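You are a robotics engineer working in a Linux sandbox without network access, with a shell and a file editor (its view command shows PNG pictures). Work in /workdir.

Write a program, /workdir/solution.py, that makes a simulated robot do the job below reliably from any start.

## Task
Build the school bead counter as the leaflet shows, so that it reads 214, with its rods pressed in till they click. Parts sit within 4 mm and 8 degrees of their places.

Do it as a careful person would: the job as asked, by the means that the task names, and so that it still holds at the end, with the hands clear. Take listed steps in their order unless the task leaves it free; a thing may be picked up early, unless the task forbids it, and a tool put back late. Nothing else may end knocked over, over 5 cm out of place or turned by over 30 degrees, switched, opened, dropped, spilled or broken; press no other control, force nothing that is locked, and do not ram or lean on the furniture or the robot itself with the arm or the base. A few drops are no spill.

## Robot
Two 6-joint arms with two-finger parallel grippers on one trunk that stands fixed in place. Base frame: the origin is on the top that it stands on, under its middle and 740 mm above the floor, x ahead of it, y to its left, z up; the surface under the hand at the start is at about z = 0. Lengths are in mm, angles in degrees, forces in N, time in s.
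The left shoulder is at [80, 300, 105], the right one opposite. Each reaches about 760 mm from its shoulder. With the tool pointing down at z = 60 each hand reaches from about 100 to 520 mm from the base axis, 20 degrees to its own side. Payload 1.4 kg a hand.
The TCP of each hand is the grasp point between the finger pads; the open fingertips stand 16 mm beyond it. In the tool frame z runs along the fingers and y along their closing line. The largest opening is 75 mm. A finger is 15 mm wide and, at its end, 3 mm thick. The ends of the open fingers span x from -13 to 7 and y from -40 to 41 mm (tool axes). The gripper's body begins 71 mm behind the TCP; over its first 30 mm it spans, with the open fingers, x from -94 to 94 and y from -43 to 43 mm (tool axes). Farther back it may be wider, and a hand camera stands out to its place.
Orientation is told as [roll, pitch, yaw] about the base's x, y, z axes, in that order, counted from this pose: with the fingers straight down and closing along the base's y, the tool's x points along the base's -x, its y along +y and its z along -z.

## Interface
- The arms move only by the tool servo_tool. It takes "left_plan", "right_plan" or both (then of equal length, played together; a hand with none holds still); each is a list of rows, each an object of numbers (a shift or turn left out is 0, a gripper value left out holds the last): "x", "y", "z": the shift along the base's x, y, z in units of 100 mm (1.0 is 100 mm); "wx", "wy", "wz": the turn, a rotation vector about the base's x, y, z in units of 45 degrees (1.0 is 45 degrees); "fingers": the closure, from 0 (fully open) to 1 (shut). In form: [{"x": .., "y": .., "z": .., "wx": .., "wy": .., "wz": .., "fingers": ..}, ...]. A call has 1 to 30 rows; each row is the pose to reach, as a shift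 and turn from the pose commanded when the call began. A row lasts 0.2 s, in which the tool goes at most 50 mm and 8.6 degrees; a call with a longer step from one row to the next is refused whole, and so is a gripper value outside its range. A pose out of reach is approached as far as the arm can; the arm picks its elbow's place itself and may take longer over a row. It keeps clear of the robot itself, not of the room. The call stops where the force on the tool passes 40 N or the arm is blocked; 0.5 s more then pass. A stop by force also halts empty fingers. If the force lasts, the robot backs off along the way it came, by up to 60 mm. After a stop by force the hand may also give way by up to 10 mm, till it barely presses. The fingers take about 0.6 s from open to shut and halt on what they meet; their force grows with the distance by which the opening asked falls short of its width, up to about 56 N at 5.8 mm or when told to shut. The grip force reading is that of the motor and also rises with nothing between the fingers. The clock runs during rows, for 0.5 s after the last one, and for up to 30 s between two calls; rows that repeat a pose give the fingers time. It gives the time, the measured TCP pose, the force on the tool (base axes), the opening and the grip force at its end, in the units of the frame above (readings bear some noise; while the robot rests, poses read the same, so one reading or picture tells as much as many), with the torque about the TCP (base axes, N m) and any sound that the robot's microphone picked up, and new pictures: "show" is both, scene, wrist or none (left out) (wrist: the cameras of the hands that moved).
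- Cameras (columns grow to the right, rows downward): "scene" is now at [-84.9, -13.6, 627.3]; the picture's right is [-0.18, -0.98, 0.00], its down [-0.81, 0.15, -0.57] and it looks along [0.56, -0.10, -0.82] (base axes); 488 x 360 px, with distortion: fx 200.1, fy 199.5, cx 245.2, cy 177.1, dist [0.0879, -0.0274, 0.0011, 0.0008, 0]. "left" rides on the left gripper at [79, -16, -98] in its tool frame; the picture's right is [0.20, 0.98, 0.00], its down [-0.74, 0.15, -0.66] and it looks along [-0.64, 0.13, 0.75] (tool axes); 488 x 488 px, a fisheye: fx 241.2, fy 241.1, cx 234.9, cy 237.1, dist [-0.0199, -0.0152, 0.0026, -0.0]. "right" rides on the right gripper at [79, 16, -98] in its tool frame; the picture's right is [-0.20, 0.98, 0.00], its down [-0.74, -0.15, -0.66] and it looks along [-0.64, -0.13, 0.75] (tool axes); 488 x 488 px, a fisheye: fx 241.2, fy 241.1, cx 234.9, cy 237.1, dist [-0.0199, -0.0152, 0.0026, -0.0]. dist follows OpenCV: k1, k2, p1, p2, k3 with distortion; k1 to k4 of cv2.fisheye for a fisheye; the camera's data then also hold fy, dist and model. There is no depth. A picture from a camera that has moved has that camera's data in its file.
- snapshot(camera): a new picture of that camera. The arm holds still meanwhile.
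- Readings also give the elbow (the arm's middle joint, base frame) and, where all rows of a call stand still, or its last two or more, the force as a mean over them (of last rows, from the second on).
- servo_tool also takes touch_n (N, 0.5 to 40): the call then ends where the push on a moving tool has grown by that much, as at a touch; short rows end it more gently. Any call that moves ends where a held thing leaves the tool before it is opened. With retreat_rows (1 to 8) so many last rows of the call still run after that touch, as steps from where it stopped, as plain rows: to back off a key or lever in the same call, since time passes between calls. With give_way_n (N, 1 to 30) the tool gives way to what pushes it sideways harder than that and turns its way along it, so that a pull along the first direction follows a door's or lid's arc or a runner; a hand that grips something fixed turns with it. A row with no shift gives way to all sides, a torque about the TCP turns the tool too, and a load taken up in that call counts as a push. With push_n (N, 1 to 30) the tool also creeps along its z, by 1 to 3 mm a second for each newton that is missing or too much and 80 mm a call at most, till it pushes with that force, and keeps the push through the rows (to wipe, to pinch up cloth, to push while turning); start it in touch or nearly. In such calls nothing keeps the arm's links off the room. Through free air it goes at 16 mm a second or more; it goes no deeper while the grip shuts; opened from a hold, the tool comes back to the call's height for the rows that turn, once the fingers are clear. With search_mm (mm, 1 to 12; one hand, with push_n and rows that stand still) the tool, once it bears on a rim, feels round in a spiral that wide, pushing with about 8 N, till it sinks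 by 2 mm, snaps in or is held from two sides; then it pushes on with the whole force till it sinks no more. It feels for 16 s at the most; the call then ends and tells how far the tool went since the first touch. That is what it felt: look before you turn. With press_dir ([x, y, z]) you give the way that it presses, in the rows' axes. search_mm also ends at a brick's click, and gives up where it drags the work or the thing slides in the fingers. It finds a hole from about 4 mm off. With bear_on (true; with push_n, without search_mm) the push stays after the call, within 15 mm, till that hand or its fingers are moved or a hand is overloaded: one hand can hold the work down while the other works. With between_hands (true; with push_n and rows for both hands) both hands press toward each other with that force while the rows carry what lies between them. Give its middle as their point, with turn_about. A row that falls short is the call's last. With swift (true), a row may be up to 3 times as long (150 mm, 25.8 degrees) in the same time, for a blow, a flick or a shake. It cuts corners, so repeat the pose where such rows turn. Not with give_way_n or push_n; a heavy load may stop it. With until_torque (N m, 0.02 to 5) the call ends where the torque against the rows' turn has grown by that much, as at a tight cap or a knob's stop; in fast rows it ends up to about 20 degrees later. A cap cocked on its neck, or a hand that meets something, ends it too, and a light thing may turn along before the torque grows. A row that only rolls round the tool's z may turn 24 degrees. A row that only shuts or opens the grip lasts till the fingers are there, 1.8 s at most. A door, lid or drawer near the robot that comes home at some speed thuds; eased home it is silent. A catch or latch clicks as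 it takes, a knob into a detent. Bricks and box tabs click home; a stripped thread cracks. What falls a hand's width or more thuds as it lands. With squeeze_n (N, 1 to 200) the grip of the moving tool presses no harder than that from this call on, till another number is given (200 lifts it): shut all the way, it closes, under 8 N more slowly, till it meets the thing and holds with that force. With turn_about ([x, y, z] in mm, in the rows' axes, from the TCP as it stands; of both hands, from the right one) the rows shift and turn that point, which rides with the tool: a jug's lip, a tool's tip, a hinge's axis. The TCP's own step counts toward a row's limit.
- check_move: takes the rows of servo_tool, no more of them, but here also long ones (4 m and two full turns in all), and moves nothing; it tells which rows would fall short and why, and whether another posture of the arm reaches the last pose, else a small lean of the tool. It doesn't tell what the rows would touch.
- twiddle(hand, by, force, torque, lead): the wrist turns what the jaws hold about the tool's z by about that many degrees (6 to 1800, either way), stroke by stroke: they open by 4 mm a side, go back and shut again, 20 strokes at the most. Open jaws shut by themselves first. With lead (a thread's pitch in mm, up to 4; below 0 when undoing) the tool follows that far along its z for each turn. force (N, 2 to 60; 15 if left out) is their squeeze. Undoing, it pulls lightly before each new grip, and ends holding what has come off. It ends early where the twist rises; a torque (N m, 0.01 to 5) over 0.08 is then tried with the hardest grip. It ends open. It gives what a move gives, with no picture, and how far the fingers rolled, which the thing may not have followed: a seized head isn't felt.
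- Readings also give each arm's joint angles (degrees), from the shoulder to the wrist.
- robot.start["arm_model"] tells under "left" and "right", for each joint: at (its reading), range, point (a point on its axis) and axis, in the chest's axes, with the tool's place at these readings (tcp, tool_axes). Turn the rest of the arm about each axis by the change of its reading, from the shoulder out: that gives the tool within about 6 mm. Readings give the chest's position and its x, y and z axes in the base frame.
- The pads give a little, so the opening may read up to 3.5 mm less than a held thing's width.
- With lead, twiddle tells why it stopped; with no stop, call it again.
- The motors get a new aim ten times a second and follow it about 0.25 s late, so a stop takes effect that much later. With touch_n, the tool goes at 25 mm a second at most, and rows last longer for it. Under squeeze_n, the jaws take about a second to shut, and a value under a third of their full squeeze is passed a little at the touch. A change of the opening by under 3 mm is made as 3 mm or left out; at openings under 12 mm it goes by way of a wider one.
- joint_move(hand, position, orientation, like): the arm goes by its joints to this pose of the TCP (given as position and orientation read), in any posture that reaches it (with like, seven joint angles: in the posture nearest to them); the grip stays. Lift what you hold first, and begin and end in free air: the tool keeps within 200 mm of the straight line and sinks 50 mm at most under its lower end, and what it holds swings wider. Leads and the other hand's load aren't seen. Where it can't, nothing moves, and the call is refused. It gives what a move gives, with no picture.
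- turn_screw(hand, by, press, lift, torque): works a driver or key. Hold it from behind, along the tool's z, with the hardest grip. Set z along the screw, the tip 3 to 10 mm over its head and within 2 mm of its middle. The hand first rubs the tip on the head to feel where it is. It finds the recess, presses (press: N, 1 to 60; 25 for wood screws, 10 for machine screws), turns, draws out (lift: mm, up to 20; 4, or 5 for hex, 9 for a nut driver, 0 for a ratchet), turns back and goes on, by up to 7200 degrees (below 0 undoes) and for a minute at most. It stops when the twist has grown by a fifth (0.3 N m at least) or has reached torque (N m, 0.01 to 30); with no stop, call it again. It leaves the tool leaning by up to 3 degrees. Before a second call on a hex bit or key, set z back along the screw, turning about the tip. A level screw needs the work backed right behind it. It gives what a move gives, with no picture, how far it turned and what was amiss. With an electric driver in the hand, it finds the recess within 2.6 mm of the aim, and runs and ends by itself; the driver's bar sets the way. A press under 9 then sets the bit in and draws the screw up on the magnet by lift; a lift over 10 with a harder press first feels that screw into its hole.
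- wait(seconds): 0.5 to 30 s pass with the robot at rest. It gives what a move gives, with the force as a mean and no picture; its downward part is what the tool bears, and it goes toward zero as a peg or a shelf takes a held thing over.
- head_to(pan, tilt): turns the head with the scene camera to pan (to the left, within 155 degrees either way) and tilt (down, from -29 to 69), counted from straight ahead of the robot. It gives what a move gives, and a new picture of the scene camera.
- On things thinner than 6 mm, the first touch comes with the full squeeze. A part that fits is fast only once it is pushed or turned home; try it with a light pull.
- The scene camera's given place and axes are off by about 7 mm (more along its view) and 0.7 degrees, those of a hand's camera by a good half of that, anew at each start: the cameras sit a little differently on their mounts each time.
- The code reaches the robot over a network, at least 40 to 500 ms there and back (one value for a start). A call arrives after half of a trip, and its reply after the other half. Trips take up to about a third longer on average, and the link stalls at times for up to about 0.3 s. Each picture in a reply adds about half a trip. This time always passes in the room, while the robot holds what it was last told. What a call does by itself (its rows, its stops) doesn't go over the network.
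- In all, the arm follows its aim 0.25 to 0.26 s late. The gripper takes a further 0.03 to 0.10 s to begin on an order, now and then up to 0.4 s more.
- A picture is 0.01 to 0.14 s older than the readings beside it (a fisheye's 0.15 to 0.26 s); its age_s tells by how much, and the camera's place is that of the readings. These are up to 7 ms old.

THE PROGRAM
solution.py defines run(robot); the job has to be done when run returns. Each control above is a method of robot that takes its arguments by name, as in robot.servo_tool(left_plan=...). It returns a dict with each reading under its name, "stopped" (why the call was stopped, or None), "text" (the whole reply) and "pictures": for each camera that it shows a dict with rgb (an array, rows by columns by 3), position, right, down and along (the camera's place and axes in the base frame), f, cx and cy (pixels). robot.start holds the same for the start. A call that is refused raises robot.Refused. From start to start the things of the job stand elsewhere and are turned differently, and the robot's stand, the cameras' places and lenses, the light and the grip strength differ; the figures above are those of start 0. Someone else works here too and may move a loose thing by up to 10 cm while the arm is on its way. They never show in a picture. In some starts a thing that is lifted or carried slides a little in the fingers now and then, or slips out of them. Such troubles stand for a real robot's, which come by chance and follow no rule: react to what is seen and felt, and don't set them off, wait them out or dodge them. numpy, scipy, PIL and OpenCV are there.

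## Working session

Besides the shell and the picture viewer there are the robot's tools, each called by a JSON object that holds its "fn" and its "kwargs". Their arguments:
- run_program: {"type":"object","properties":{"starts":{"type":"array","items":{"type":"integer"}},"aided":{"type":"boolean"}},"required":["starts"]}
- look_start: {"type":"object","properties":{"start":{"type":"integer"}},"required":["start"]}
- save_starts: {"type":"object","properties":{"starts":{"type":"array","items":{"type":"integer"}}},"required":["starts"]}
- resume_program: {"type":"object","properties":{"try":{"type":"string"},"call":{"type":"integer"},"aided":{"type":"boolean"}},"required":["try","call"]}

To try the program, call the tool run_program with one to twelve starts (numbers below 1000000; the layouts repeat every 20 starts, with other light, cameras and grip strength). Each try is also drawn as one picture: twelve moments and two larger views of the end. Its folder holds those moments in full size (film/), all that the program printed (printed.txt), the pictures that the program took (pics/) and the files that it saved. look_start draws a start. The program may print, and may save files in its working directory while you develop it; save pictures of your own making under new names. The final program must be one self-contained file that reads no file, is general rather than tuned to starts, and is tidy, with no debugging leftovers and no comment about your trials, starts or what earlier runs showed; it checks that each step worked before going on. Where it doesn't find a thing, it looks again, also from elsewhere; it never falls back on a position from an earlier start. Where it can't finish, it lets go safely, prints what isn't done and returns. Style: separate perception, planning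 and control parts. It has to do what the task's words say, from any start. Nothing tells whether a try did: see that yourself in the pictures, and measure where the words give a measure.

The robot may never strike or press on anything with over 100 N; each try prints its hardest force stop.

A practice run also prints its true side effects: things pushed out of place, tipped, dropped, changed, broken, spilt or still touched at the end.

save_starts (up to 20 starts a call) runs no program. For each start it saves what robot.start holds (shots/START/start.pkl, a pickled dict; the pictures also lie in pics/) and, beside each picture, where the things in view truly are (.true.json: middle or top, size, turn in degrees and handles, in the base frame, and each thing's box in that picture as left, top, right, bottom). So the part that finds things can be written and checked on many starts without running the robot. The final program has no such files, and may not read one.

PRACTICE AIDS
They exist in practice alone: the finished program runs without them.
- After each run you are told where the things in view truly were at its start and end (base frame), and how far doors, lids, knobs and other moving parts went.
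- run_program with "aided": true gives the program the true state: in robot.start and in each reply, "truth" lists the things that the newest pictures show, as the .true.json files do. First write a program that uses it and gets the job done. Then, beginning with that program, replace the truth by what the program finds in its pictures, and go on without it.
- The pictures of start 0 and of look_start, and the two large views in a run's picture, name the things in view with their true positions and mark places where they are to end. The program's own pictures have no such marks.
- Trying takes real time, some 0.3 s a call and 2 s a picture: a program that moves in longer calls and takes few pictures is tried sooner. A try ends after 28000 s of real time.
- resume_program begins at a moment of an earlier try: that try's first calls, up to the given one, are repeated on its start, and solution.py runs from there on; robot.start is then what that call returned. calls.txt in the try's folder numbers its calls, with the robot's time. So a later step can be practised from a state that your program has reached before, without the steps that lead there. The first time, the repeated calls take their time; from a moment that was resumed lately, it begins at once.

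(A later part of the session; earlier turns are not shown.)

```bash
cd /workdir && awk -F'[][ ]' '$2>=0 && $2<=66' runs/023_start111/trace.txt | cut -c1-260; ls runs/023_start111/o0[0-4]*.jpg; cat src/60_task.py | head -100
```

```text
[0 0s] == finding the parts
[0 0s] overview [('B', [242.0, -125.0]), ('bt', [262.0, 102.0]), ('R', [173.0, 144.0]), ('R', [233.0, 55.0]), ('Y', [278.0, 233.0]), ('G', [220.0, 233.0]), ('G', [290.0, 175.0]), ('G', [290.0, 79.0]), ('G', [290.0, 31.0])]
[3 11s] lookout l [214. 169. 217.] L20 d0 m8 at [253.3 136.1   8.8]
[4 11s] calibrate True
[4 11s] look t*89 t*99 B99 bt99 R88 R99 Y71 G83 G99 G99 G99
[7 21s] lookout r [ 203. -160.  218.] L21 d0 m8 at [ 240.  -124.3   15. ]
[8 21s] calibrate True
[8 21s] look B98 bt99 R98 R99 G99 G99
[8 21s] == reading the labels
[9 26s] lookout r [ 160. -136.  215.] L34 d-38 m10 at [ 204.5 -121.1   15. ]
[10 26s] look B99 bt95 R99 R99 G99 G99 | B [ 246.6 -122.2   15. ] e[-0.4  4.8  0. ]
[10 26s] == pressing in a rod
[11 26s] overview [('B', [247.0, -122.0]), ('bt', [259.0, 105.0]), ('rt', [153.0, -388.0]), ('R', [171.0, 144.0]), ('R', [232.0, 56.0]), ('Y', [271.0, 233.0]), ('G', [216.0, 235.0]), ('G', [286.0, 177.0]), ('G', [287.0, 81.0]), ('G', [288.0, 33.0])]
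[13 38s] lookout r [ 154. -389.  215.] L34 d-0 m9 at [ 153.  -387.7    6.5]
[14 38s] look rt!5 rt!30 rt!11 rt!3 | rt [ 153.  -387.7    6.5] e[-119.    -2.7   -8.5]
[15 43s] lookout r [  64. -426.  214.] L34 d0 m7 at [  63.  -387.7    6.5]
[16 43s] look rt!13 rt!22 | rt [ 153.  -387.7    6.5] e[-119.    -2.7   -8.5]
[17 48s] lookout r [ 170. -351.  214.] L34 d1 m7 at [ 170. -350.    0.]
[18 48s] look B75 rt!7 rt!41 rt!21 rt!4 | rt [ 151.5 -388.3    6.5] e[-120.5   -3.3   -8.5]
[19 52s] lookout r [ 151. -474.  215.] L20 d-1 m6 at [ 170. -520.    0.]
[20 52s] look rt!40 rt!42 rt!30 rt!16 | rt [ 151.5 -388.3    6.5] e[-120.5   -3.3   -8.5]
[21 57s] lookout r [ 278. -343.  214.] L19 d-0 m8 at [ 330. -350.    0.]
[22 57s] look B99 rt!30 rt!30 rt!6 | rt [ 150.6 -387.2    6.5] e[-121.4   -2.2   -8.5]
[23 62s] lookout r [ 137. -216.  217.] L35 d-0 m5 at [ 170. -180.    0.]
[24 62s] look B95 rt!5 rt!25 rt!12 R99 G96 | rt [ 150.9 -387.6    6.5] e[-121.1   -2.6   -8.5]
[26 70s] lookout r [ 290. -487.  212.] L19 d-0 m10 at [ 330. -520.    0.]
[27 70s] look rt60 H49/rt!49/r!42 H62/rt62 | rt [ 149.4 -385.1    6.5] e[-122.6   -0.1   -8.5]
[28 73s] lookout r [ 165. -425.  216.] L27 d-23 m5 at [ 149.4 -385.1    6.5]
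[29 73s] look rt!10 rt!30 rt!9 | H [ 159.  -346.3   17. ]
[29 73s] PRINT pressing in a rod: the rods aren't to be seen
[33 76s] overview [('B', [245.0, -122.0]), ('bt', [259.0, 105.0]), ('RL', [251.0, -379.0]), ('R', [170.0, 144.0]), ('R', [231.0, 56.0]), ('Y', [272.0, 233.0]), ('G', [216.0, 235.0]), ('G', [286.0, 176.0]), ('G', [287.0, 80.0]), ('G', [287.0, 32.0])]
[34 85s] lookout r [ 189. -397.  217.] L27 d23 m6 at [ 149.4 -385.1    6.5]
[35 85s] look B96 rt!13 rt!12 rt!30 rt!6 RL!30 RL99 | rt [ 150.8 -385.1    6.5] e[-121.2   -0.1   -8.5]
[37 92s] lookout r [  50. -421.  214.] L34 d-10 m5 at [  59.4 -385.1    6.5]
[38 92s] look rt!11 rt!11 | rt [ 150.8 -385.1    6.5] e[-121.2   -0.1   -8.5]
[39 98s] lookout r [ 210. -349.  214.] L27 d23 m6 at [ 170. -350.    0.]
[40 98s] look B99 rt!19 rt!14 rt!33 RL99 | rt [ 150.7 -384.5    6.5] e[-121.3    0.5   -8.5]
[41 103s] lookout r [ 173. -466.  215.] L26 d-37 m6 at [ 170. -520.    0.]
[42 103s] look rt!14 rt!14 rt!9 RL99 | rt [ 150.8 -384.     6.5] e[-121.2    1.    -8.5]
[43 108s] lookout r [ 292. -322.  215.] L27 d-36 m10 at [ 330. -350.    0.]
[44 108s] look rt!21 rt!26 rt!20 RL97 | rt [ 150.9 -383.8    6.5] e[-121.1    1.2   -8.5]
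[45 114s] lookout r [ 173. -181.  217.] L27 d16 m6 at [ 170. -180.    0.]
[46 114s] look B99 RL99 R99 G98 G94 | rt [ 150.7 -383.7    6.5] e[-121.3    1.3   -8.5]
[47 120s] lookout r [ 313. -468.  213.] L20 d-35 m6 at [ 330. -520.    0.]
[48 120s] look rt!22 rt!21 rt!13 RL99 | rt [ 150.7 -383.6    6.5] e[-121.3    1.4   -8.5]
[49 125s] lookout r [ 285. -205.  215.] L20 d0 m9 at [ 330. -180.    0.]
[50 125s] look B93 bt99 RL94 R99 G94 G94 | rt [ 150.7 -383.8    6.5] e[-121.3    1.2   -8.5]
[51 129s] lookout r [152. -57. 216.] L20 d0 m9 at [170. -10.   0.]
[52 129s] look B99 bt98 R90 R99 G92 G99 G99 | rt [ 150.5 -383.8    6.5] e[-121.5    1.2   -8.5]
[53 133s] lookout r [292. -44. 216.] L20 d-0 m9 at [330. -10.   0.]
[54 133s] look B91 bt99 R83 R92 Y94 G82 G99 G99 G99 | rt [ 150.5 -384.     6.5]
[55 137s] lookout r [162. 110. 215.] L27 d0 m13 at [170. 160.   0.]
[56 137s] look bt99 R69 R98 Y89 G99 G99 G99 G99 | rt [ 150.4 -384.1    6.5]
[57 140s] lookout r [299. 118. 217.] L34 d0 m18 at [330. 160.   0.]
[58 140s] look bt99 Y62 G76 G99 G92 | rt [ 150.2 -384.2    6.5]
[59 144s] lookout r [189. 172. 216.] L34 d20 m10 at [170. 330.   0.]
[60 144s] look bt99 R52 Y79 G73 G99 | rt [ 150.2 -384.2    6.5]
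[63 155s] lookout l [283. 327. 214.] L20 d0 m12 at [330. 330.   0.]
[64 155s] look bt99 Y60 G81 G99 G99 | rt [ 150.2 -384.2    6.5] e[-121.8    0.8   -8.5]
[64 155s] PRINT pressing in a rod: the rod tray isn't to be found
runs/023_start111/o000.jpg
runs/023_start111/o004.jpg
runs/023_start111/o008.jpg
runs/023_start111/o010.jpg
runs/023_start111/o011.jpg
runs/023_start111/o014.jpg
runs/023_start111/o016.jpg
runs/023_start111/o018.jpg
runs/023_start111/o020.jpg
runs/023_start111/o022.jpg
runs/023_start111/o024.jpg
runs/023_start111/o027.jpg
runs/023_start111/o029.jpg
runs/023_start111/o033.jpg
runs/023_start111/o035.jpg
runs/023_start111/o038.jpg
runs/023_start111/o040.jpg
runs/023_start111/o042.jpg
runs/023_start111/o044.jpg
runs/023_start111/o046.jpg
runs/023_start111/o048.jpg


class Assembly:
    """The steps of the leaflet."""
    ATTEMPTS = 8

    def __init__(self, robot):
        self.robot, self.worker = robot, Worker(robot)
        self.scene, self.base = self.worker.scene, self.worker.scene.base

    def survey(self):
        """Finds the base and the beads, and calibrates both arms on them."""
        worker, scene = self.worker, self.scene
        right, left = worker.hands
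        scene.first_overview(View(self.robot.start["pictures"]["scene"], worker.head))
        if self.base.lost or sum(not bead.lost for bead in scene.beads) < 3:
            worker.park(left)
            worker.park(right)
            scene.first_overview(worker.head_view())
        beads = [bead.position() for bead in scene.beads if not bead.lost]
        if self.base.lost or not beads:
            raise Setback("the base and the beads aren't to be seen")
        worker.rise(right)
        worker.busy = left
        worker.calibrate(left, np.mean(beads, 0))
        worker.park(left)
        scene.note_hems(worker.head_view())
        worker.calibrate(right, self.base.position())
        scene.anchor(right.arm)

    def read_labels(self):
        """Looks at the base's long sides till it is clear which rod counts the hundreds."""
        base = self.base
        for side in (1, -1, 1, -1):
            self.worker.need(base)
            if abs(base.sense) < 3:
                self.worker.inspect(base, apply(base.pose(), side * base.half[1] * EY), side * base.pose()[:3, 1])
        if abs(base.sense) < 2:
            raise Setback("the labels on the base can't be read")

    def _start_rod(self, seat):
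        """Has a hand hold a rod that is started in the seat; returns its stance."""
        worker, scene, base = self.worker, self.scene, self.base
        if base.rods[seat.hole]:
            return worker.regrip(base.rods[seat.hole], seat)
        worker.need(scene.rod_tray)
        if not (scene.holder.known or worker.inspect(scene.holder, scene.rod_tray.position())):
            raise Setback("the rods aren't to be seen")
        stance = worker.bring([rod for rod in scene.rods if rod not in base.rods], seat)
        worker.mate(worker.busy, stance)
        return stance

    def fit_rod(self, hole):
        worker, base = self.worker, self.base
        worker.need(base)
        if not worker.heard("snap"):
            stance = self._start_rod(Seat(base, frame(base.mouth(hole) + Rod.half[2] * EZ), base.HOLE_DEPTH, hole))
            worker.press(worker.busy, stance)
            worker.let_go(worker.busy, stance.seat)
            if not worker.heard("snap"):
                self.scene.dropped(stance.part)
                raise Setback("the rod hasn't clicked")
        worker.look(worker.busy, base)

    def _check_seated(self, part, hole):
        """Makes sure that a part shows in the counter, or else that it lies nowhere else."""
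        if not self.worker.confirm(part):
            self.scene.dropped(part)
            if not self.worker.locate(part):
                self.base.attach(part, hole)
            if part.parent is not self.base:
                raise Setback(f"the {part.name} has fallen off")

    def thread_bead(self, column, level):
        worker, base = self.worker, self.base
        worker.need(base)
        hole = base.hole_of(column)
        seat, stack = Seat(base.rods[hole], frame((Rod.half[2] + Bead.half[2]) * EZ), 40.0, hole), base.stacks[hole]
        if len(stack) == level or seat.gap(stack[-1]) > -seat.depth:
            stance = worker.bring(stack[level:] or self.scene.loose_beads(COLUMNS[column][0]), seat)
            worker.mate(worker.busy, stance)
            worker.busy.push(stance.pose(-worker.planner.free_depth(stance, 70.0)), 10.0)
            worker.let_go(worker.busy, seat)
        self._check_seated(base.stacks[hole][-1], hole)
        if seat.gap(base.stacks[hole][-1]) > -seat.depth:
            raise Setback("the bead has stuck at the top of its rod")

    def _rail_sits(self):
        """Whether both ends of the rail are down on the rods; in doubt it is looked at from other sides."""
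        rail, base = self.scene.rail, self.base
        for _ in range(3 * (rail.parent is base)):
            ends = apply(rail.local_pose(), [base.PITCH * EX, -base.PITCH * EX])
            if ends[:, 2].max() < base.place_for(rail)[2] + 3.5:
                return True
            self.worker.inspect(rail, rail.position())
        return False

    def fit_rail(self):
        worker, rail, seat = self.worker, self.scene.rail, RailSeat(self.base)
        worker.need(self.base)
```

```bash
cd /workdir && python3 dev/mont.py a 3 0.55 runs/023_start111/o011.jpg runs/023_start111/o014.jpg runs/023_start111/o018.jpg runs/023_start111/o022.jpg runs/023_start111/o027.jpg runs/023_start111/o044.jpg; cat src/30_vision.py
```

```text
# ======================================================================================
# Perception
# ======================================================================================

def ramp(values, low, high):
    return np.clip((values - low) / (high - low), 0, 1).astype(np.float32)


def picture_pose(picture):
    left, _, right = np.linalg.svd(np.array([picture["right"], picture["down"], picture["along"]], float).T)
    return frame(picture["position"], left @ right)


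class Camera(Body):
    """A camera with the error of its mount, and the colour that the table's wood has in it."""

    def __init__(self, *args):
        super().__init__(*args)
        self.wood = np.array([122.0, 105.0, 79.0])

    def learn_wood(self, rgb):
        pixels = cv2.resize(rgb, None, fx=0.25, fy=0.25, interpolation=cv2.INTER_AREA).reshape(-1, 3) + 1.0
        warm, yellow = np.log(pixels[:, 0] / pixels[:, 1]), np.log(pixels[:, 1] / pixels[:, 2])
        wooden = (warm > 0.05) & (warm < 0.45) & (yellow > 0.15) & (yellow < 0.6) & (pixels[:, 1] > 40)
        if wooden.mean() > 0.08:
            ratios = np.exp([np.median(warm[wooden]), 0.0, -np.median(yellow[wooden])])
            self.wood = np.median(pixels[wooden, 1]) * ratios


class View:
    """One picture: its lens, its colours relative to the wood, and where the gripper hides it."""

    def __init__(self, picture, camera, fingers=None):
        self.camera, self.fingers = camera, fingers
        self.focal = np.array([picture["f"], picture.get("fy", picture["f"])], float)
        self.centre = np.array([picture["cx"], picture["cy"]], float)
        self.distortion = np.array(picture.get("dist", np.zeros(5)), float)
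        self.fisheye = picture.get("model") == "fisheye"
        rgb = np.ascontiguousarray(picture["rgb"])
        camera.learn_wood(rgb)
        self.image = cv2.GaussianBlur((rgb / camera.wood).astype(np.float32), (0, 0), 0.6)
        self.maps = self._colour_maps()
        self.lens = np.ones(rgb.shape[:2], np.float32)
        if self.fisheye:
            rows, columns = np.indices(rgb.shape[:2])
            self.lens = (np.hypot(columns - self.centre[0], rows - self.centre[1]) < 245).astype(np.float32)
        self.open = self.lens * (1 - self._gripper_mask())

    def _colour_maps(self):
        red, green, blue = np.moveaxis(np.log(cv2.GaussianBlur(self.image, (0, 0), 0.5) + 0.04), 2, 0)
        a, b, light = red - green, green - blue, self.image.mean(2)
        lit = ramp(self.image.max(2), 0.15, 0.3)
        return {
            "red": ramp(a, 0.15, 0.4) * ramp(b - 0.3 * a, 0.1, -0.05) * lit,
            "yellow": ramp(b, 0.2, 0.45) * ramp(np.abs(a), 0.35, 0.2) * lit,
            "green": ramp(a, -0.25, -0.5) * ramp(b, -0.27, -0.12) * lit,
            "blue": ramp(a + b, -0.65, -1.0) * ramp(b, -0.38, -0.55) * lit,
            "white": ramp(np.hypot(a + 0.19, b + 0.3), 0.24, 0.14) * ramp(light, 0.6, 0.9),
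            "wood": ramp(np.hypot(a, 0.7 * b), 0.22, 0.14) * lit,
            "cloth": ramp(np.hypot(a + 0.19, b + 0.3), 0.25, 0.35) * ramp(a, -0.15, -0.25) * lit,
            "dark": ramp(light, 1.1, 0.2),
            "light": light,
        }

    def _gripper_mask(self):
        mask = np.zeros(self.lens.shape, np.uint8)
        if self.fingers is not None:
            for cloud in self.fingers.hulls():
                dense = np.reshape([cloud[:, None] * share + cloud * (1 - share) for share in (0.25, 0.5)], (-1, 3))
                pixels = self.project(apply(self.fingers.pose(), dense))
                cv2.fillConvexPoly(mask, cv2.convexHull(np.round(pixels).astype(np.int32)), 1)
        return cv2.dilate(mask, cv2.getStructuringElement(cv2.MORPH_ELLIPSE, (5, 5)))

    def eye(self):
        return self.camera.position()

    def project(self, points):
        x, y, z = np.moveaxis(apply(inverse(self.camera.pose()), points), -1, 0)
        k = self.distortion
        if self.fisheye:
            radius = np.hypot(x, y) + 1e-9
            angle = np.minimum(np.arctan2(radius, z), 1.5)
            scale = angle * np.polyval([k[3], k[2], k[1], k[0], 1], angle ** 2) / radius
            return np.stack([x * scale, y * scale], -1) * self.focal + self.centre
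        x, y = x / np.maximum(z, 1), y / np.maximum(z, 1)
        square = x * x + y * y
        scale = np.polyval([k[4], k[1], k[0], 1], np.minimum(square, 3.0))
        return np.stack([x * scale + 2 * k[2] * x * y + k[3] * (square + 2 * x * x),
                         y * scale + k[2] * (square + 2 * y * y) + 2 * k[3] * x * y], -1) * self.focal + self.centre

    def slopes(self, points):
        """How the pixels of points (n x 3) change with the points: n x 2 x 3."""
        pixels = self.project(points[:, None] + np.vstack([np.zeros(3), 0.1 * np.eye(3)]))
        return np.swapaxes(pixels[:, 1:] - pixels[:, :1], 1, 2) / 0.1

    @staticmethod
    def sample(image, pixels, mode=cv2.INTER_LINEAR):
        pixels = np.atleast_2d(pixels).astype(np.float32)
        grid = pixels.reshape(len(pixels), -1, 2)
        return cv2.remap(image, grid[..., 0], grid[..., 1], mode).reshape(pixels.shape[:-1] + image.shape[2:])

    def shows(self, points, solids, margin=1.5):
        """Which points are in the picture and hidden neither by the gripper nor by one of the solids."""
        shown, eye = self.sample(self.open, self.project(points)) > 0.99, self.eye()
        for solid in solids:
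            shown &= ~solid.hides(eye, points, margin)
        return shown


class Plan:
    """A view redrawn from above, as if everything lay at one height."""

    def __init__(self, view, low, high, z, step):
        self.view, self.step = view, step
        xs, ys = (np.arange(a, b, step) for a, b in zip(low[:2], high[:2]))
        self.points = np.stack(np.broadcast_arrays(xs[:, None], ys[None, :], float(z)), -1)
        self._pixels = view.project(self.points)
        self.open = view.sample(view.open, self._pixels)

    def of(self, name):
        return self.view.sample(self.view.maps[name], self._pixels)

    def image(self):
        return self.view.sample(self.view.image, self._pixels)

    def unhidden(self, solids):
        """Which points lie behind none of the solids."""
        return ~np.any([solid.hides(self.view.eye(), self.points, 2.0) for solid in solids], 0)

    def ring_mean(self, values, inner, outer):
        """The mean of the visible values between two radii round each point; unseen ones count a little, as 0."""
        reach = np.arange(-np.ceil(outer / self.step), np.ceil(outer / self.step) + 1) * self.step
        radii = np.hypot(reach[:, None], reach)
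        kernel = ((radii >= inner) & (radii <= outer)).astype(np.float32)
        seen = cv2.filter2D(0.25 + 0.75 * self.open, -1, kernel, borderType=cv2.BORDER_REPLICATE)
        return cv2.filter2D(values * self.open, -1, kernel, borderType=cv2.BORDER_REPLICATE) / seen

    def peaks(self, score, least, apart):
        """The points at which the score peaks, best first."""
        score, found = score.copy(), []
        while score.max() > least and len(found) < 80:
            point = self.points[np.unravel_index(score.argmax(), score.shape)]
            found.append(point)
            score[np.linalg.norm(self.points - point, axis=-1) < apart] = -1
        return found


WORK_LOW, WORK_HIGH = np.array([40.0, -600.0]), np.array([450.0, 450.0])
LEAST_SAMPLES = 14


def find_beads(view, colour, low=WORK_LOW, high=WORK_HIGH, hidden=()):
    """The places of the beads of one colour that lie on the table or in a tray."""
    plan = Plan(view, low, high, 9.0, 1.5)
    member = plan.of(colour) * plan.unhidden(hidden)
    score = plan.ring_mean(member, 7.5, 15.5) - 1.2 * plan.ring_mean(member, 21, 27)
    return plan.peaks(score - 0.25 * plan.ring_mean(member, 0, 3), 0.3, 29)


def find_holes(view, around):
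    """The places of dark holes in wood near a point at the height of the base's top."""
    plan = Plan(view, around - 130, around + 130, 2 * Base.half[2] - 1.4, 1.0)
    light = plan.of("light")
    score = 1 - plan.ring_mean(light, 0, 4) / (plan.ring_mean(light, 8, 12) + 1e-3)
    return plan.peaks(score * (plan.ring_mean(plan.of("wood"), 9, 16) > 0.8) * plan.open, 0.3, 20)


def find_rods(view, low, high, hidden):
    """The two ends of each bar of pale wood that may be a lying rod; one that shows in part is drawn out either way."""
    length = 2 * Rod.half[2]
    plan = Plan(view, low - length / 2, high + length / 2, 18.0, 2.0)
    wood, light = plan.of("wood") * plan.open * plan.unhidden(hidden), plan.of("light")
    usual = cv2.GaussianBlur(light * wood, (0, 0), 20) / (cv2.GaussianBlur(wood, (0, 0), 20) + 1e-3)
    ridge = ndimage.white_tophat(np.log(light + 0.05), 8) > 0.17
    pale = (wood > 0.6) & (ridge | (light > 1.2 * np.minimum(usual, 1.1)))
    labels, count = ndimage.label(ndimage.binary_opening(pale, np.ones((2, 2))))
    bars = []
    for label in np.argsort(-np.bincount(labels.ravel())[1:])[:min(count, 8)] + 1:
        points = plan.points[labels == label]
        middle = points.mean(0)
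        axes = np.linalg.svd(points - middle, full_matrices=False)[2]
        along, across = axes[:2] @ (points - middle).T
        first, last = along.min(), along.max()
        if 40 < last - first < 1.5 * length and across.std() < 7:
            spans = [(first, last)] if last - first > 0.8 * length else [(first, first + length), (last - length, last)]
            bars += [middle + np.outer(span, axes[0]) for span in spans]
    return [ends for ends in bars if view.shows(1.1 * ends - 0.1 * ends[::-1], ()).all()][:6]


def find_rectangles(view, half, z, colour, low=WORK_LOW, high=WORK_HIGH, step=2.5):
    """Rectangles at height z with sharp sides and this colour, as (score, position, heading), best first."""
    middle = np.append((low[:2] + high[:2]) / 2, z)
    radius = np.linalg.norm(high[:2] - low[:2]) / 2 + np.hypot(*half[:2])
    plan = Plan(view, middle - radius, middle + radius, z, step)
    member = plan.of(colour)
    if colour == "wood":
        light = cv2.GaussianBlur(plan.of("light"), (0, 0), 1.0)
        member = member * ramp(light / (cv2.GaussianBlur(light, (0, 0), 70 / step) + 1e-3), 0.95, 1.3)
    layers = np.dstack([np.log(plan.image() + 0.1), member])
    seen = cv2.erode(plan.open, np.ones((3, 3)))
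    size, pivot = len(seen), (radius / step, radius / step)
    long, wide = (int(round(h / step)) for h in half[:2])
    found = []
    for heading in np.arange(0, 180, 3.0):
        warp = cv2.getRotationMatrix2D(pivot, heading, 1.0)
        warp = cv2.invertAffineTransform(warp)
        turned, visible = cv2.warpAffine(layers, warp, (size, size)), cv2.warpAffine(seen, warp, (size, size))
        sides = []
        for axis, offset, box in ((0, long, (2 * wide - 1, 1)), (1, wide, (1, 2 * long - 1))):
            change = (np.roll(turned[..., :3], 1, axis) - np.roll(turned[..., :3], -1, axis)) * visible[..., None]
            change = np.abs(cv2.blur(change, tuple(min(n, 5) for n in box))).max(2)
            sharp = cv2.blur(np.minimum(change, 0.25), box) / 0.25
            sides += [np.roll(sharp, sign * offset, axis) for sign in (1, -1)]
        inner, outer = (2 * wide - 1, 2 * long - 1), (2 * wide + 9, 2 * long + 9)
        inside, around = (cv2.boxFilter(turned[..., 3] * visible, -1, box, normalize=False) for box in (inner, outer))
        contrast = inside / np.prod(inner) - (around - inside) / (np.prod(outer) - np.prod(inner))
        score = (0.5 * contrast + 0.35 * np.mean(sides, 0) + 0.15 * np.min(sides, 0)) * (inside > 0.15 * np.prod(inner))
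        for _ in range(3):
            row, column = np.unravel_index(score.argmax(), score.shape)
            position = middle + rotation(EZ * heading) @ [row * step - radius, column * step - radius, 0]
            if np.all(position[:2] > low[:2]) and np.all(position[:2] < high[:2]):
                found.append((score[row, column], position, heading))
            score[max(0, row - long):row + long, max(0, column - wide):column + wide] = -1
    distinct = []
    for candidate in sorted(found, key=lambda c: -c[0]):
        if all(np.linalg.norm(candidate[1] - other[1]) > half[1] for other in distinct):
            distinct.append(candidate)
    return distinct


def pixel_jacobian(view, body, points):
    """How the pixels of points that ride with a body change with the belief: n x 2 x size."""
    slopes = view.slopes(points)
    return np.concatenate([slopes, np.cross(points[:, None], slopes)], 2) @ (body.twists() - view.camera.twists())


def match_marks(view, marks, spots):
    """Brings a roughly known camera into line with known points.

    marks are (kind, body, point in the body's frame) and spots are (kind, pixel); the largest set of
    pairs that fits the belief is used. Returns the number of pairs.
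    """
    belief = view.camera.belief

    def predict():
        points = [apply(body.pose(), point)[None] for _, body, point in marks]
        jacobian = np.concatenate([pixel_jacobian(view, mark[1], point) for mark, point in zip(marks, points)])
        return view.project(np.vstack(points)), jacobian

    pixels, jacobian = predict()
    flat = jacobian.reshape(-1, len(belief.mean))
    spread = flat @ belief.cov @ flat.T + 2.0 ** 2 * np.eye(len(flat))
    pairs = [(i, j) for i, mark in enumerate(marks) for j, spot in enumerate(spots) if mark[0] == spot[0]]

    def surprise(chosen):
        rows = np.ravel([(2 * i, 2 * i + 1) for i, _ in chosen])
        miss = np.ravel([spots[j][1] - pixels[i] for i, j in chosen])
        return miss @ np.linalg.solve(spread[np.ix_(rows, rows)], miss)

    pairs = [pair for pair in pairs if surprise([pair]) < 25]
    best, best_score = [], 0.0
    for seed in itertools.combinations(pairs, 2):
        chosen = list(seed)
        if seed[0][0] == seed[1][0] or seed[0][1] == seed[1][1] or surprise(chosen) > 30:
            continue
        while True:
            free = [(surprise(chosen + [(i, j)]), (i, j)) for i, j in pairs
                    if all(i != a and j != b for a, b in chosen)]
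            if not free or min(free)[0] > surprise(chosen) + 12:
                break
            chosen.append(min(free)[1])
        if 15 * len(chosen) - surprise(chosen) > best_score:
            best, best_score = chosen, 15 * len(chosen) - surprise(chosen)
    if len(best) >= 3:
        prior, rows = belief.save(), [i for i, _ in best]
        for _ in range(4):
            pixels, jacobian = predict()
            miss = (np.array([spots[j][1] for _, j in best]) - pixels[rows]).ravel()
            belief.correct(prior, jacobian[rows].reshape(len(miss), -1), miss, 1 / (2.5 ** 2 + miss ** 2))
    return len(best)


class Outline:
    """The visible outline of a part in a view, with the picture's edges across each of its samples."""
    STEP = 0.5

    def __init__(self, view, part, solids, alike=()):
        """solids may hide the part; against those in alike, which have its colour, it has no edge."""
        self.view, self.part = view, part
        pose, eye = part.pose(), view.eye()
        samples = part.outline(apply(inverse(pose), eye))
        if not part.in_gripper:
            points = apply(pose, samples[:, 0])
            shown = view.shows(points, solids)
            for solid in alike:
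                shown &= ~solid.hides(eye, eye + 3 * (points - eye), 1.0)
            samples = samples[shown]
        self.local, self.outward = samples[:, 0], samples[:, 2]
        if len(self.local):
            slopes = view.slopes(self.points())
            along = unit(np.einsum("nij,nj->ni", slopes, samples[:, 1] @ pose[:3, :3].T))
            outward = np.einsum("nij,nj->ni", slopes, self.outward @ pose[:3, :3].T)
            self.along, self.normals = along, unit(outward - along * np.sum(outward * along, 1, keepdims=True))
            self.scale = np.sum(outward * self.normals, 1)
            self.start = view.project(self.points())
            self.open = view.lens if part.in_gripper else view.open

    def points(self):
        return apply(self.part.pose(), self.local + self.part.belief.mean[self.part.swell] * self.outward)

    def offsets(self):
        """How far each sample has moved outward since the outline was taken."""
        return np.sum((self.view.project(self.points()) - self.start) * self.normals, 1)

    def jacobian(self):
        jacobian = np.einsum("ni,nij->nj", self.normals, pixel_jacobian(self.view, self.part, self.points()))
        jacobian[:, self.part.swell[0]] = self.scale
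        return jacobian

    def support(self, on_edge):
        """The share of samples that lie on edges; a whole side of a box without any counts against it."""
        shares = [np.mean(on_edge)]
        if not self.part.is_round:
            sides = [self.outward @ out > 0.6 for out in (EX, -EX, EY, -EY)]
            shares += [0.3 + 1.5 * np.mean(on_edge[side]) for side in sides if side.sum() >= 8]
        return min(shares)

    def scan(self, reach):
        """Offsets along the normals, and at each how strong an edge is there and how well it suits the part."""
        offsets = np.arange(-reach - 2.5, reach + 2.6, self.STEP)
        pixels = self.start[:, None] + offsets[:, None] * self.normals[:, None]
        colours = np.mean([self.view.sample(self.view.image, pixels + side * self.along[:, None], cv2.INTER_CUBIC)
                           for side in (-1.3, 0.0, 1.3)], 0)
        strength = np.linalg.norm(colours[:, 6:-4] - colours[:, 4:-6], axis=2)
        merit = np.sqrt(ramp(strength / (colours[:, 5:-5].mean(2) + 0.3), 0.012, 0.16))
        if self.part.colour:
            member = self.view.sample(self.view.maps[self.part.colour], pixels)
            merit *= np.maximum(ramp(member[:, :-10] - member[:, 10:], 0.05, 0.35), self.part.stray_merit)
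        merit *= self.view.sample(self.open, pixels[:, 5:-5]) > 0.99
        return offsets[5:-5], strength, merit

    def edges(self, reach):
        """The sub-pixel offset and the merit of every edge along each normal (merit 0 where there is none)."""
        offsets, strength, merit = self.scan(reach)
        before, here, after = strength[:, :-2], strength[:, 1:-1], strength[:, 2:]
        fraction = 0.5 * (before - after) / np.minimum(before - 2 * here + after, -1e-9)
        strongest = ndimage.maximum_filter1d(strength, 9, axis=1)[:, 1:-1]
        peak = (here >= before) & (here > after) & (here > 0.6 * strongest)
        return offsets[1:-1] + self.STEP * np.clip(fraction, -0.5, 0.5), merit[:, 1:-1] * peak

    def match(self, places, merit, width):
        """For each sample the way to its likeliest edge, the weight of that way, and whether it lies on the edge."""
        miss, rows = places - self.offsets()[:, None], np.arange(len(places))
        best = np.argmax(merit * np.exp(-0.5 * (miss / (1.5 * width)) ** 2), 1)
        miss, merit = miss[rows, best], merit[rows, best]
        weight = merit / (1 + (miss / width) ** 2) ** 2 / self.part.edge_sigma ** 2
        return miss, weight, (np.abs(miss) < np.maximum(1.0, 0.6 * self.scale)) & (merit > self.part.least_merit)


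def likeliest_offsets(outlines, modes):
    """Searches the uncertain ways of outlines (modes: samples x ways, in pixels a sigma) for the best lie on edges."""
    reach, step = float(np.clip(np.ceil(3 * np.linalg.norm(modes, axis=1).max()), 3, 45)), Outline.STEP
    merit = np.vstack([outline.edges(reach)[1] for outline in outlines])
    generator, rows = np.random.default_rng(0), np.arange(len(modes))
    tries = generator.normal(size=(1500, modes.shape[1])) * 1.2
    tries[0] = 0
    for width in (max(1.0, reach / 12), max(0.9, reach / 24), 0.8, 0.7):
        soft = np.minimum(ndimage.gaussian_filter1d(merit, width / step, axis=1) * (width / step * 2.5), 1)
        index = np.clip(np.round((tries @ modes.T + reach) / step).astype(int) - 1, 0, merit.shape[1] - 1)
        elite = tries[np.argsort(0.6 * np.sum(tries ** 2, 1) - soft[rows, index].sum(1))[:25]]
        jitter = np.minimum(0.6, width / np.sqrt(np.mean(modes ** 2, 0)))
        tries = np.vstack([elite, np.repeat(elite, 30, 0) + generator.normal(size=(750, modes.shape[1])) * jitter])
    return modes @ elite[0]


def fit_parts(view, parts, screens=lambda part: ((), ())):
    """Fits the outlines of a part and of what it carries to a view, and updates the belief.

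    screens gives the solids that may hide a part, and those against which it has no edge. Returns
    the support of each part that shows enough of itself; that of the first one stands for all
    together, and the belief changes only where it is high enough.
    """
    def trace():
        traced = (Outline(view, part, *screens(part)) for part in parts)
        return [outline for outline in traced if len(outline.local) > 3]

    lead, belief, outlines = parts[0], parts[0].belief, trace()
    if sum(len(outline.local) for outline in outlines) < LEAST_SAMPLES:
        return {}
    before = belief.save()
    for outline in outlines:
        belief.fade(outline.part.swell, 0.7, outline.part.SWELL_SIGMA)
    prior, jacobian = belief.save(), np.vstack([outline.jacobian() for outline in outlines])
    values, vectors = np.linalg.eigh(jacobian @ belief.cov @ jacobian.T)
    if values[-1] > len(values) * 0.5 ** 2:
        modes = (vectors * np.sqrt(np.maximum(values, 1e-9)))[:, -5 - min(len(outlines), 4):]
        belief.correct(prior, jacobian, likeliest_offsets(outlines, modes), np.full(len(modes), 0.5))
    for width in (2.0, 1.2, 0.8):
        outlines = trace()
        if not outlines:
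            belief.restore(before)
            return {}
        edges = [outline.edges(5.0) for outline in outlines]
        for _ in range(3):
            matches = [outline.match(*found, width) for outline, found in zip(outlines, edges)]
            miss, weight, on_edge = zip(*matches)
            jacobian = np.vstack([outline.jacobian() for outline in outlines])
            belief.correct(prior, jacobian, np.hstack(miss), np.hstack(weight))
    supports = {outline.part: outline.support(hits) for outline, hits in zip(outlines, on_edge)
                if len(hits) >= LEAST_SAMPLES - 3}
    supports[lead] = min(supports.get(lead, 1.0), np.mean(np.hstack(on_edge)) + 0.05 * (len(outlines) > 1))
    if supports[lead] < lead.least_support:
        belief.restore(before)
    return supports


def pin(view, part, spots):
    """Ties a roughly placed part to the pixels of the spots at which its marks show."""
    prior, pixels = part.belief.save(), view.project(spots)
    blur = np.maximum(1.0, 2.0 * np.linalg.norm(view.slopes(spots), axis=2).ravel())
    for _ in range(3):
        marks = apply(part.pose(), part.marks())
        jacobian = pixel_jacobian(view, part, marks).reshape(len(blur), -1)
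        part.belief.correct(prior, jacobian, (pixels - view.project(marks)).ravel(), 1 / blur ** 2)


def read_sockets(view, rail, solids):
    """The roll of a fallen rail, as told by dark sockets in its top or, if it lies sideways, in the near side."""
    eye = apply(inverse(rail.pose()), view.eye())
    roll = 90 * int(np.sign(eye[1])) if rail.roll % 180 else 180
    out = rotation(EX * roll) @ -EZ
    points = apply(rail.pose(), rail.half * out + np.outer(np.linspace(-1, 1, 5) * Base.PITCH, EX))
    shown, light = view.shows(points, solids), view.sample(view.maps["light"], view.project(points))
    darkness = [1 - light[i] / light[j] for i, j in ((0, 1), (2, 1), (2, 3), (4, 3)) if shown[i] and shown[j]]
    if len(darkness) < 2 or unit(eye - rail.half * out) @ out < 0.25:
        return rail.roll
    return roll if np.median(darkness) > 0.15 else int(wrap(roll + 180))


def read_labels(view, base, solids):
    """Evidence that the base's x runs from the red label to the green one (above 0) or the other way.

    The labels are on one long side, with the red one on the left of whoever faces them.
    """
    side = np.sign(apply(inverse(base.pose()), view.eye())[1])
    patch = np.array([[x, side * base.half[1], z] for x in np.linspace(-17, 17, 11) for z in (-6.0, -2.0, 2.0, 6.0)])
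    redness = []
    for x in (-base.PITCH, base.PITCH):
        points = apply(base.pose(), patch + x * EX)
        across = view.slopes(points[:1])[0] @ base.pose()[:3, ::2]
        height = 2 * base.half[2] * abs(np.linalg.det(across)) / np.linalg.norm(across[:, 0])
        points = points[view.shows(points, solids)]
        if len(points) < len(patch) / 2 or height < 6:
            return 0.0
        colours = np.log(view.sample(view.image, view.project(points)) + 0.03)
        redness.append(np.median(colours[:, 0] - colours[:, 1]))
    contrast = redness[0] - redness[1]
    if abs(contrast) > 0.5 and np.sign(contrast) == -side:
        return -3.0 * side
    return side * (2.0 if height > 9 else 1.0) if abs(contrast) < 0.15 else 0.0


def find_cloth(view, z, least):
    """Discs, as (middle on the table, radius of at least least), that cover the cloth if it lies at height z."""
    plan = Plan(view, WORK_LOW - [0, 200], WORK_HIGH + [50, 150], z, 5.0)
    disc = cv2.getStructuringElement(cv2.MORPH_ELLIPSE, (2 * int(least / plan.step) + 3,) * 2)
    cloth = cv2.morphologyEx((plan.of("cloth") > 0.5).astype(np.uint8), cv2.MORPH_OPEN, disc)
    depth = cv2.distanceTransform(cloth, cv2.DIST_L2, 3) * plan.step
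    return [(point * [1, 1, 0], depth[np.all(plan.points == point, -1)][0])
            for point in plan.peaks(depth, least, 1.6 * least)]
```

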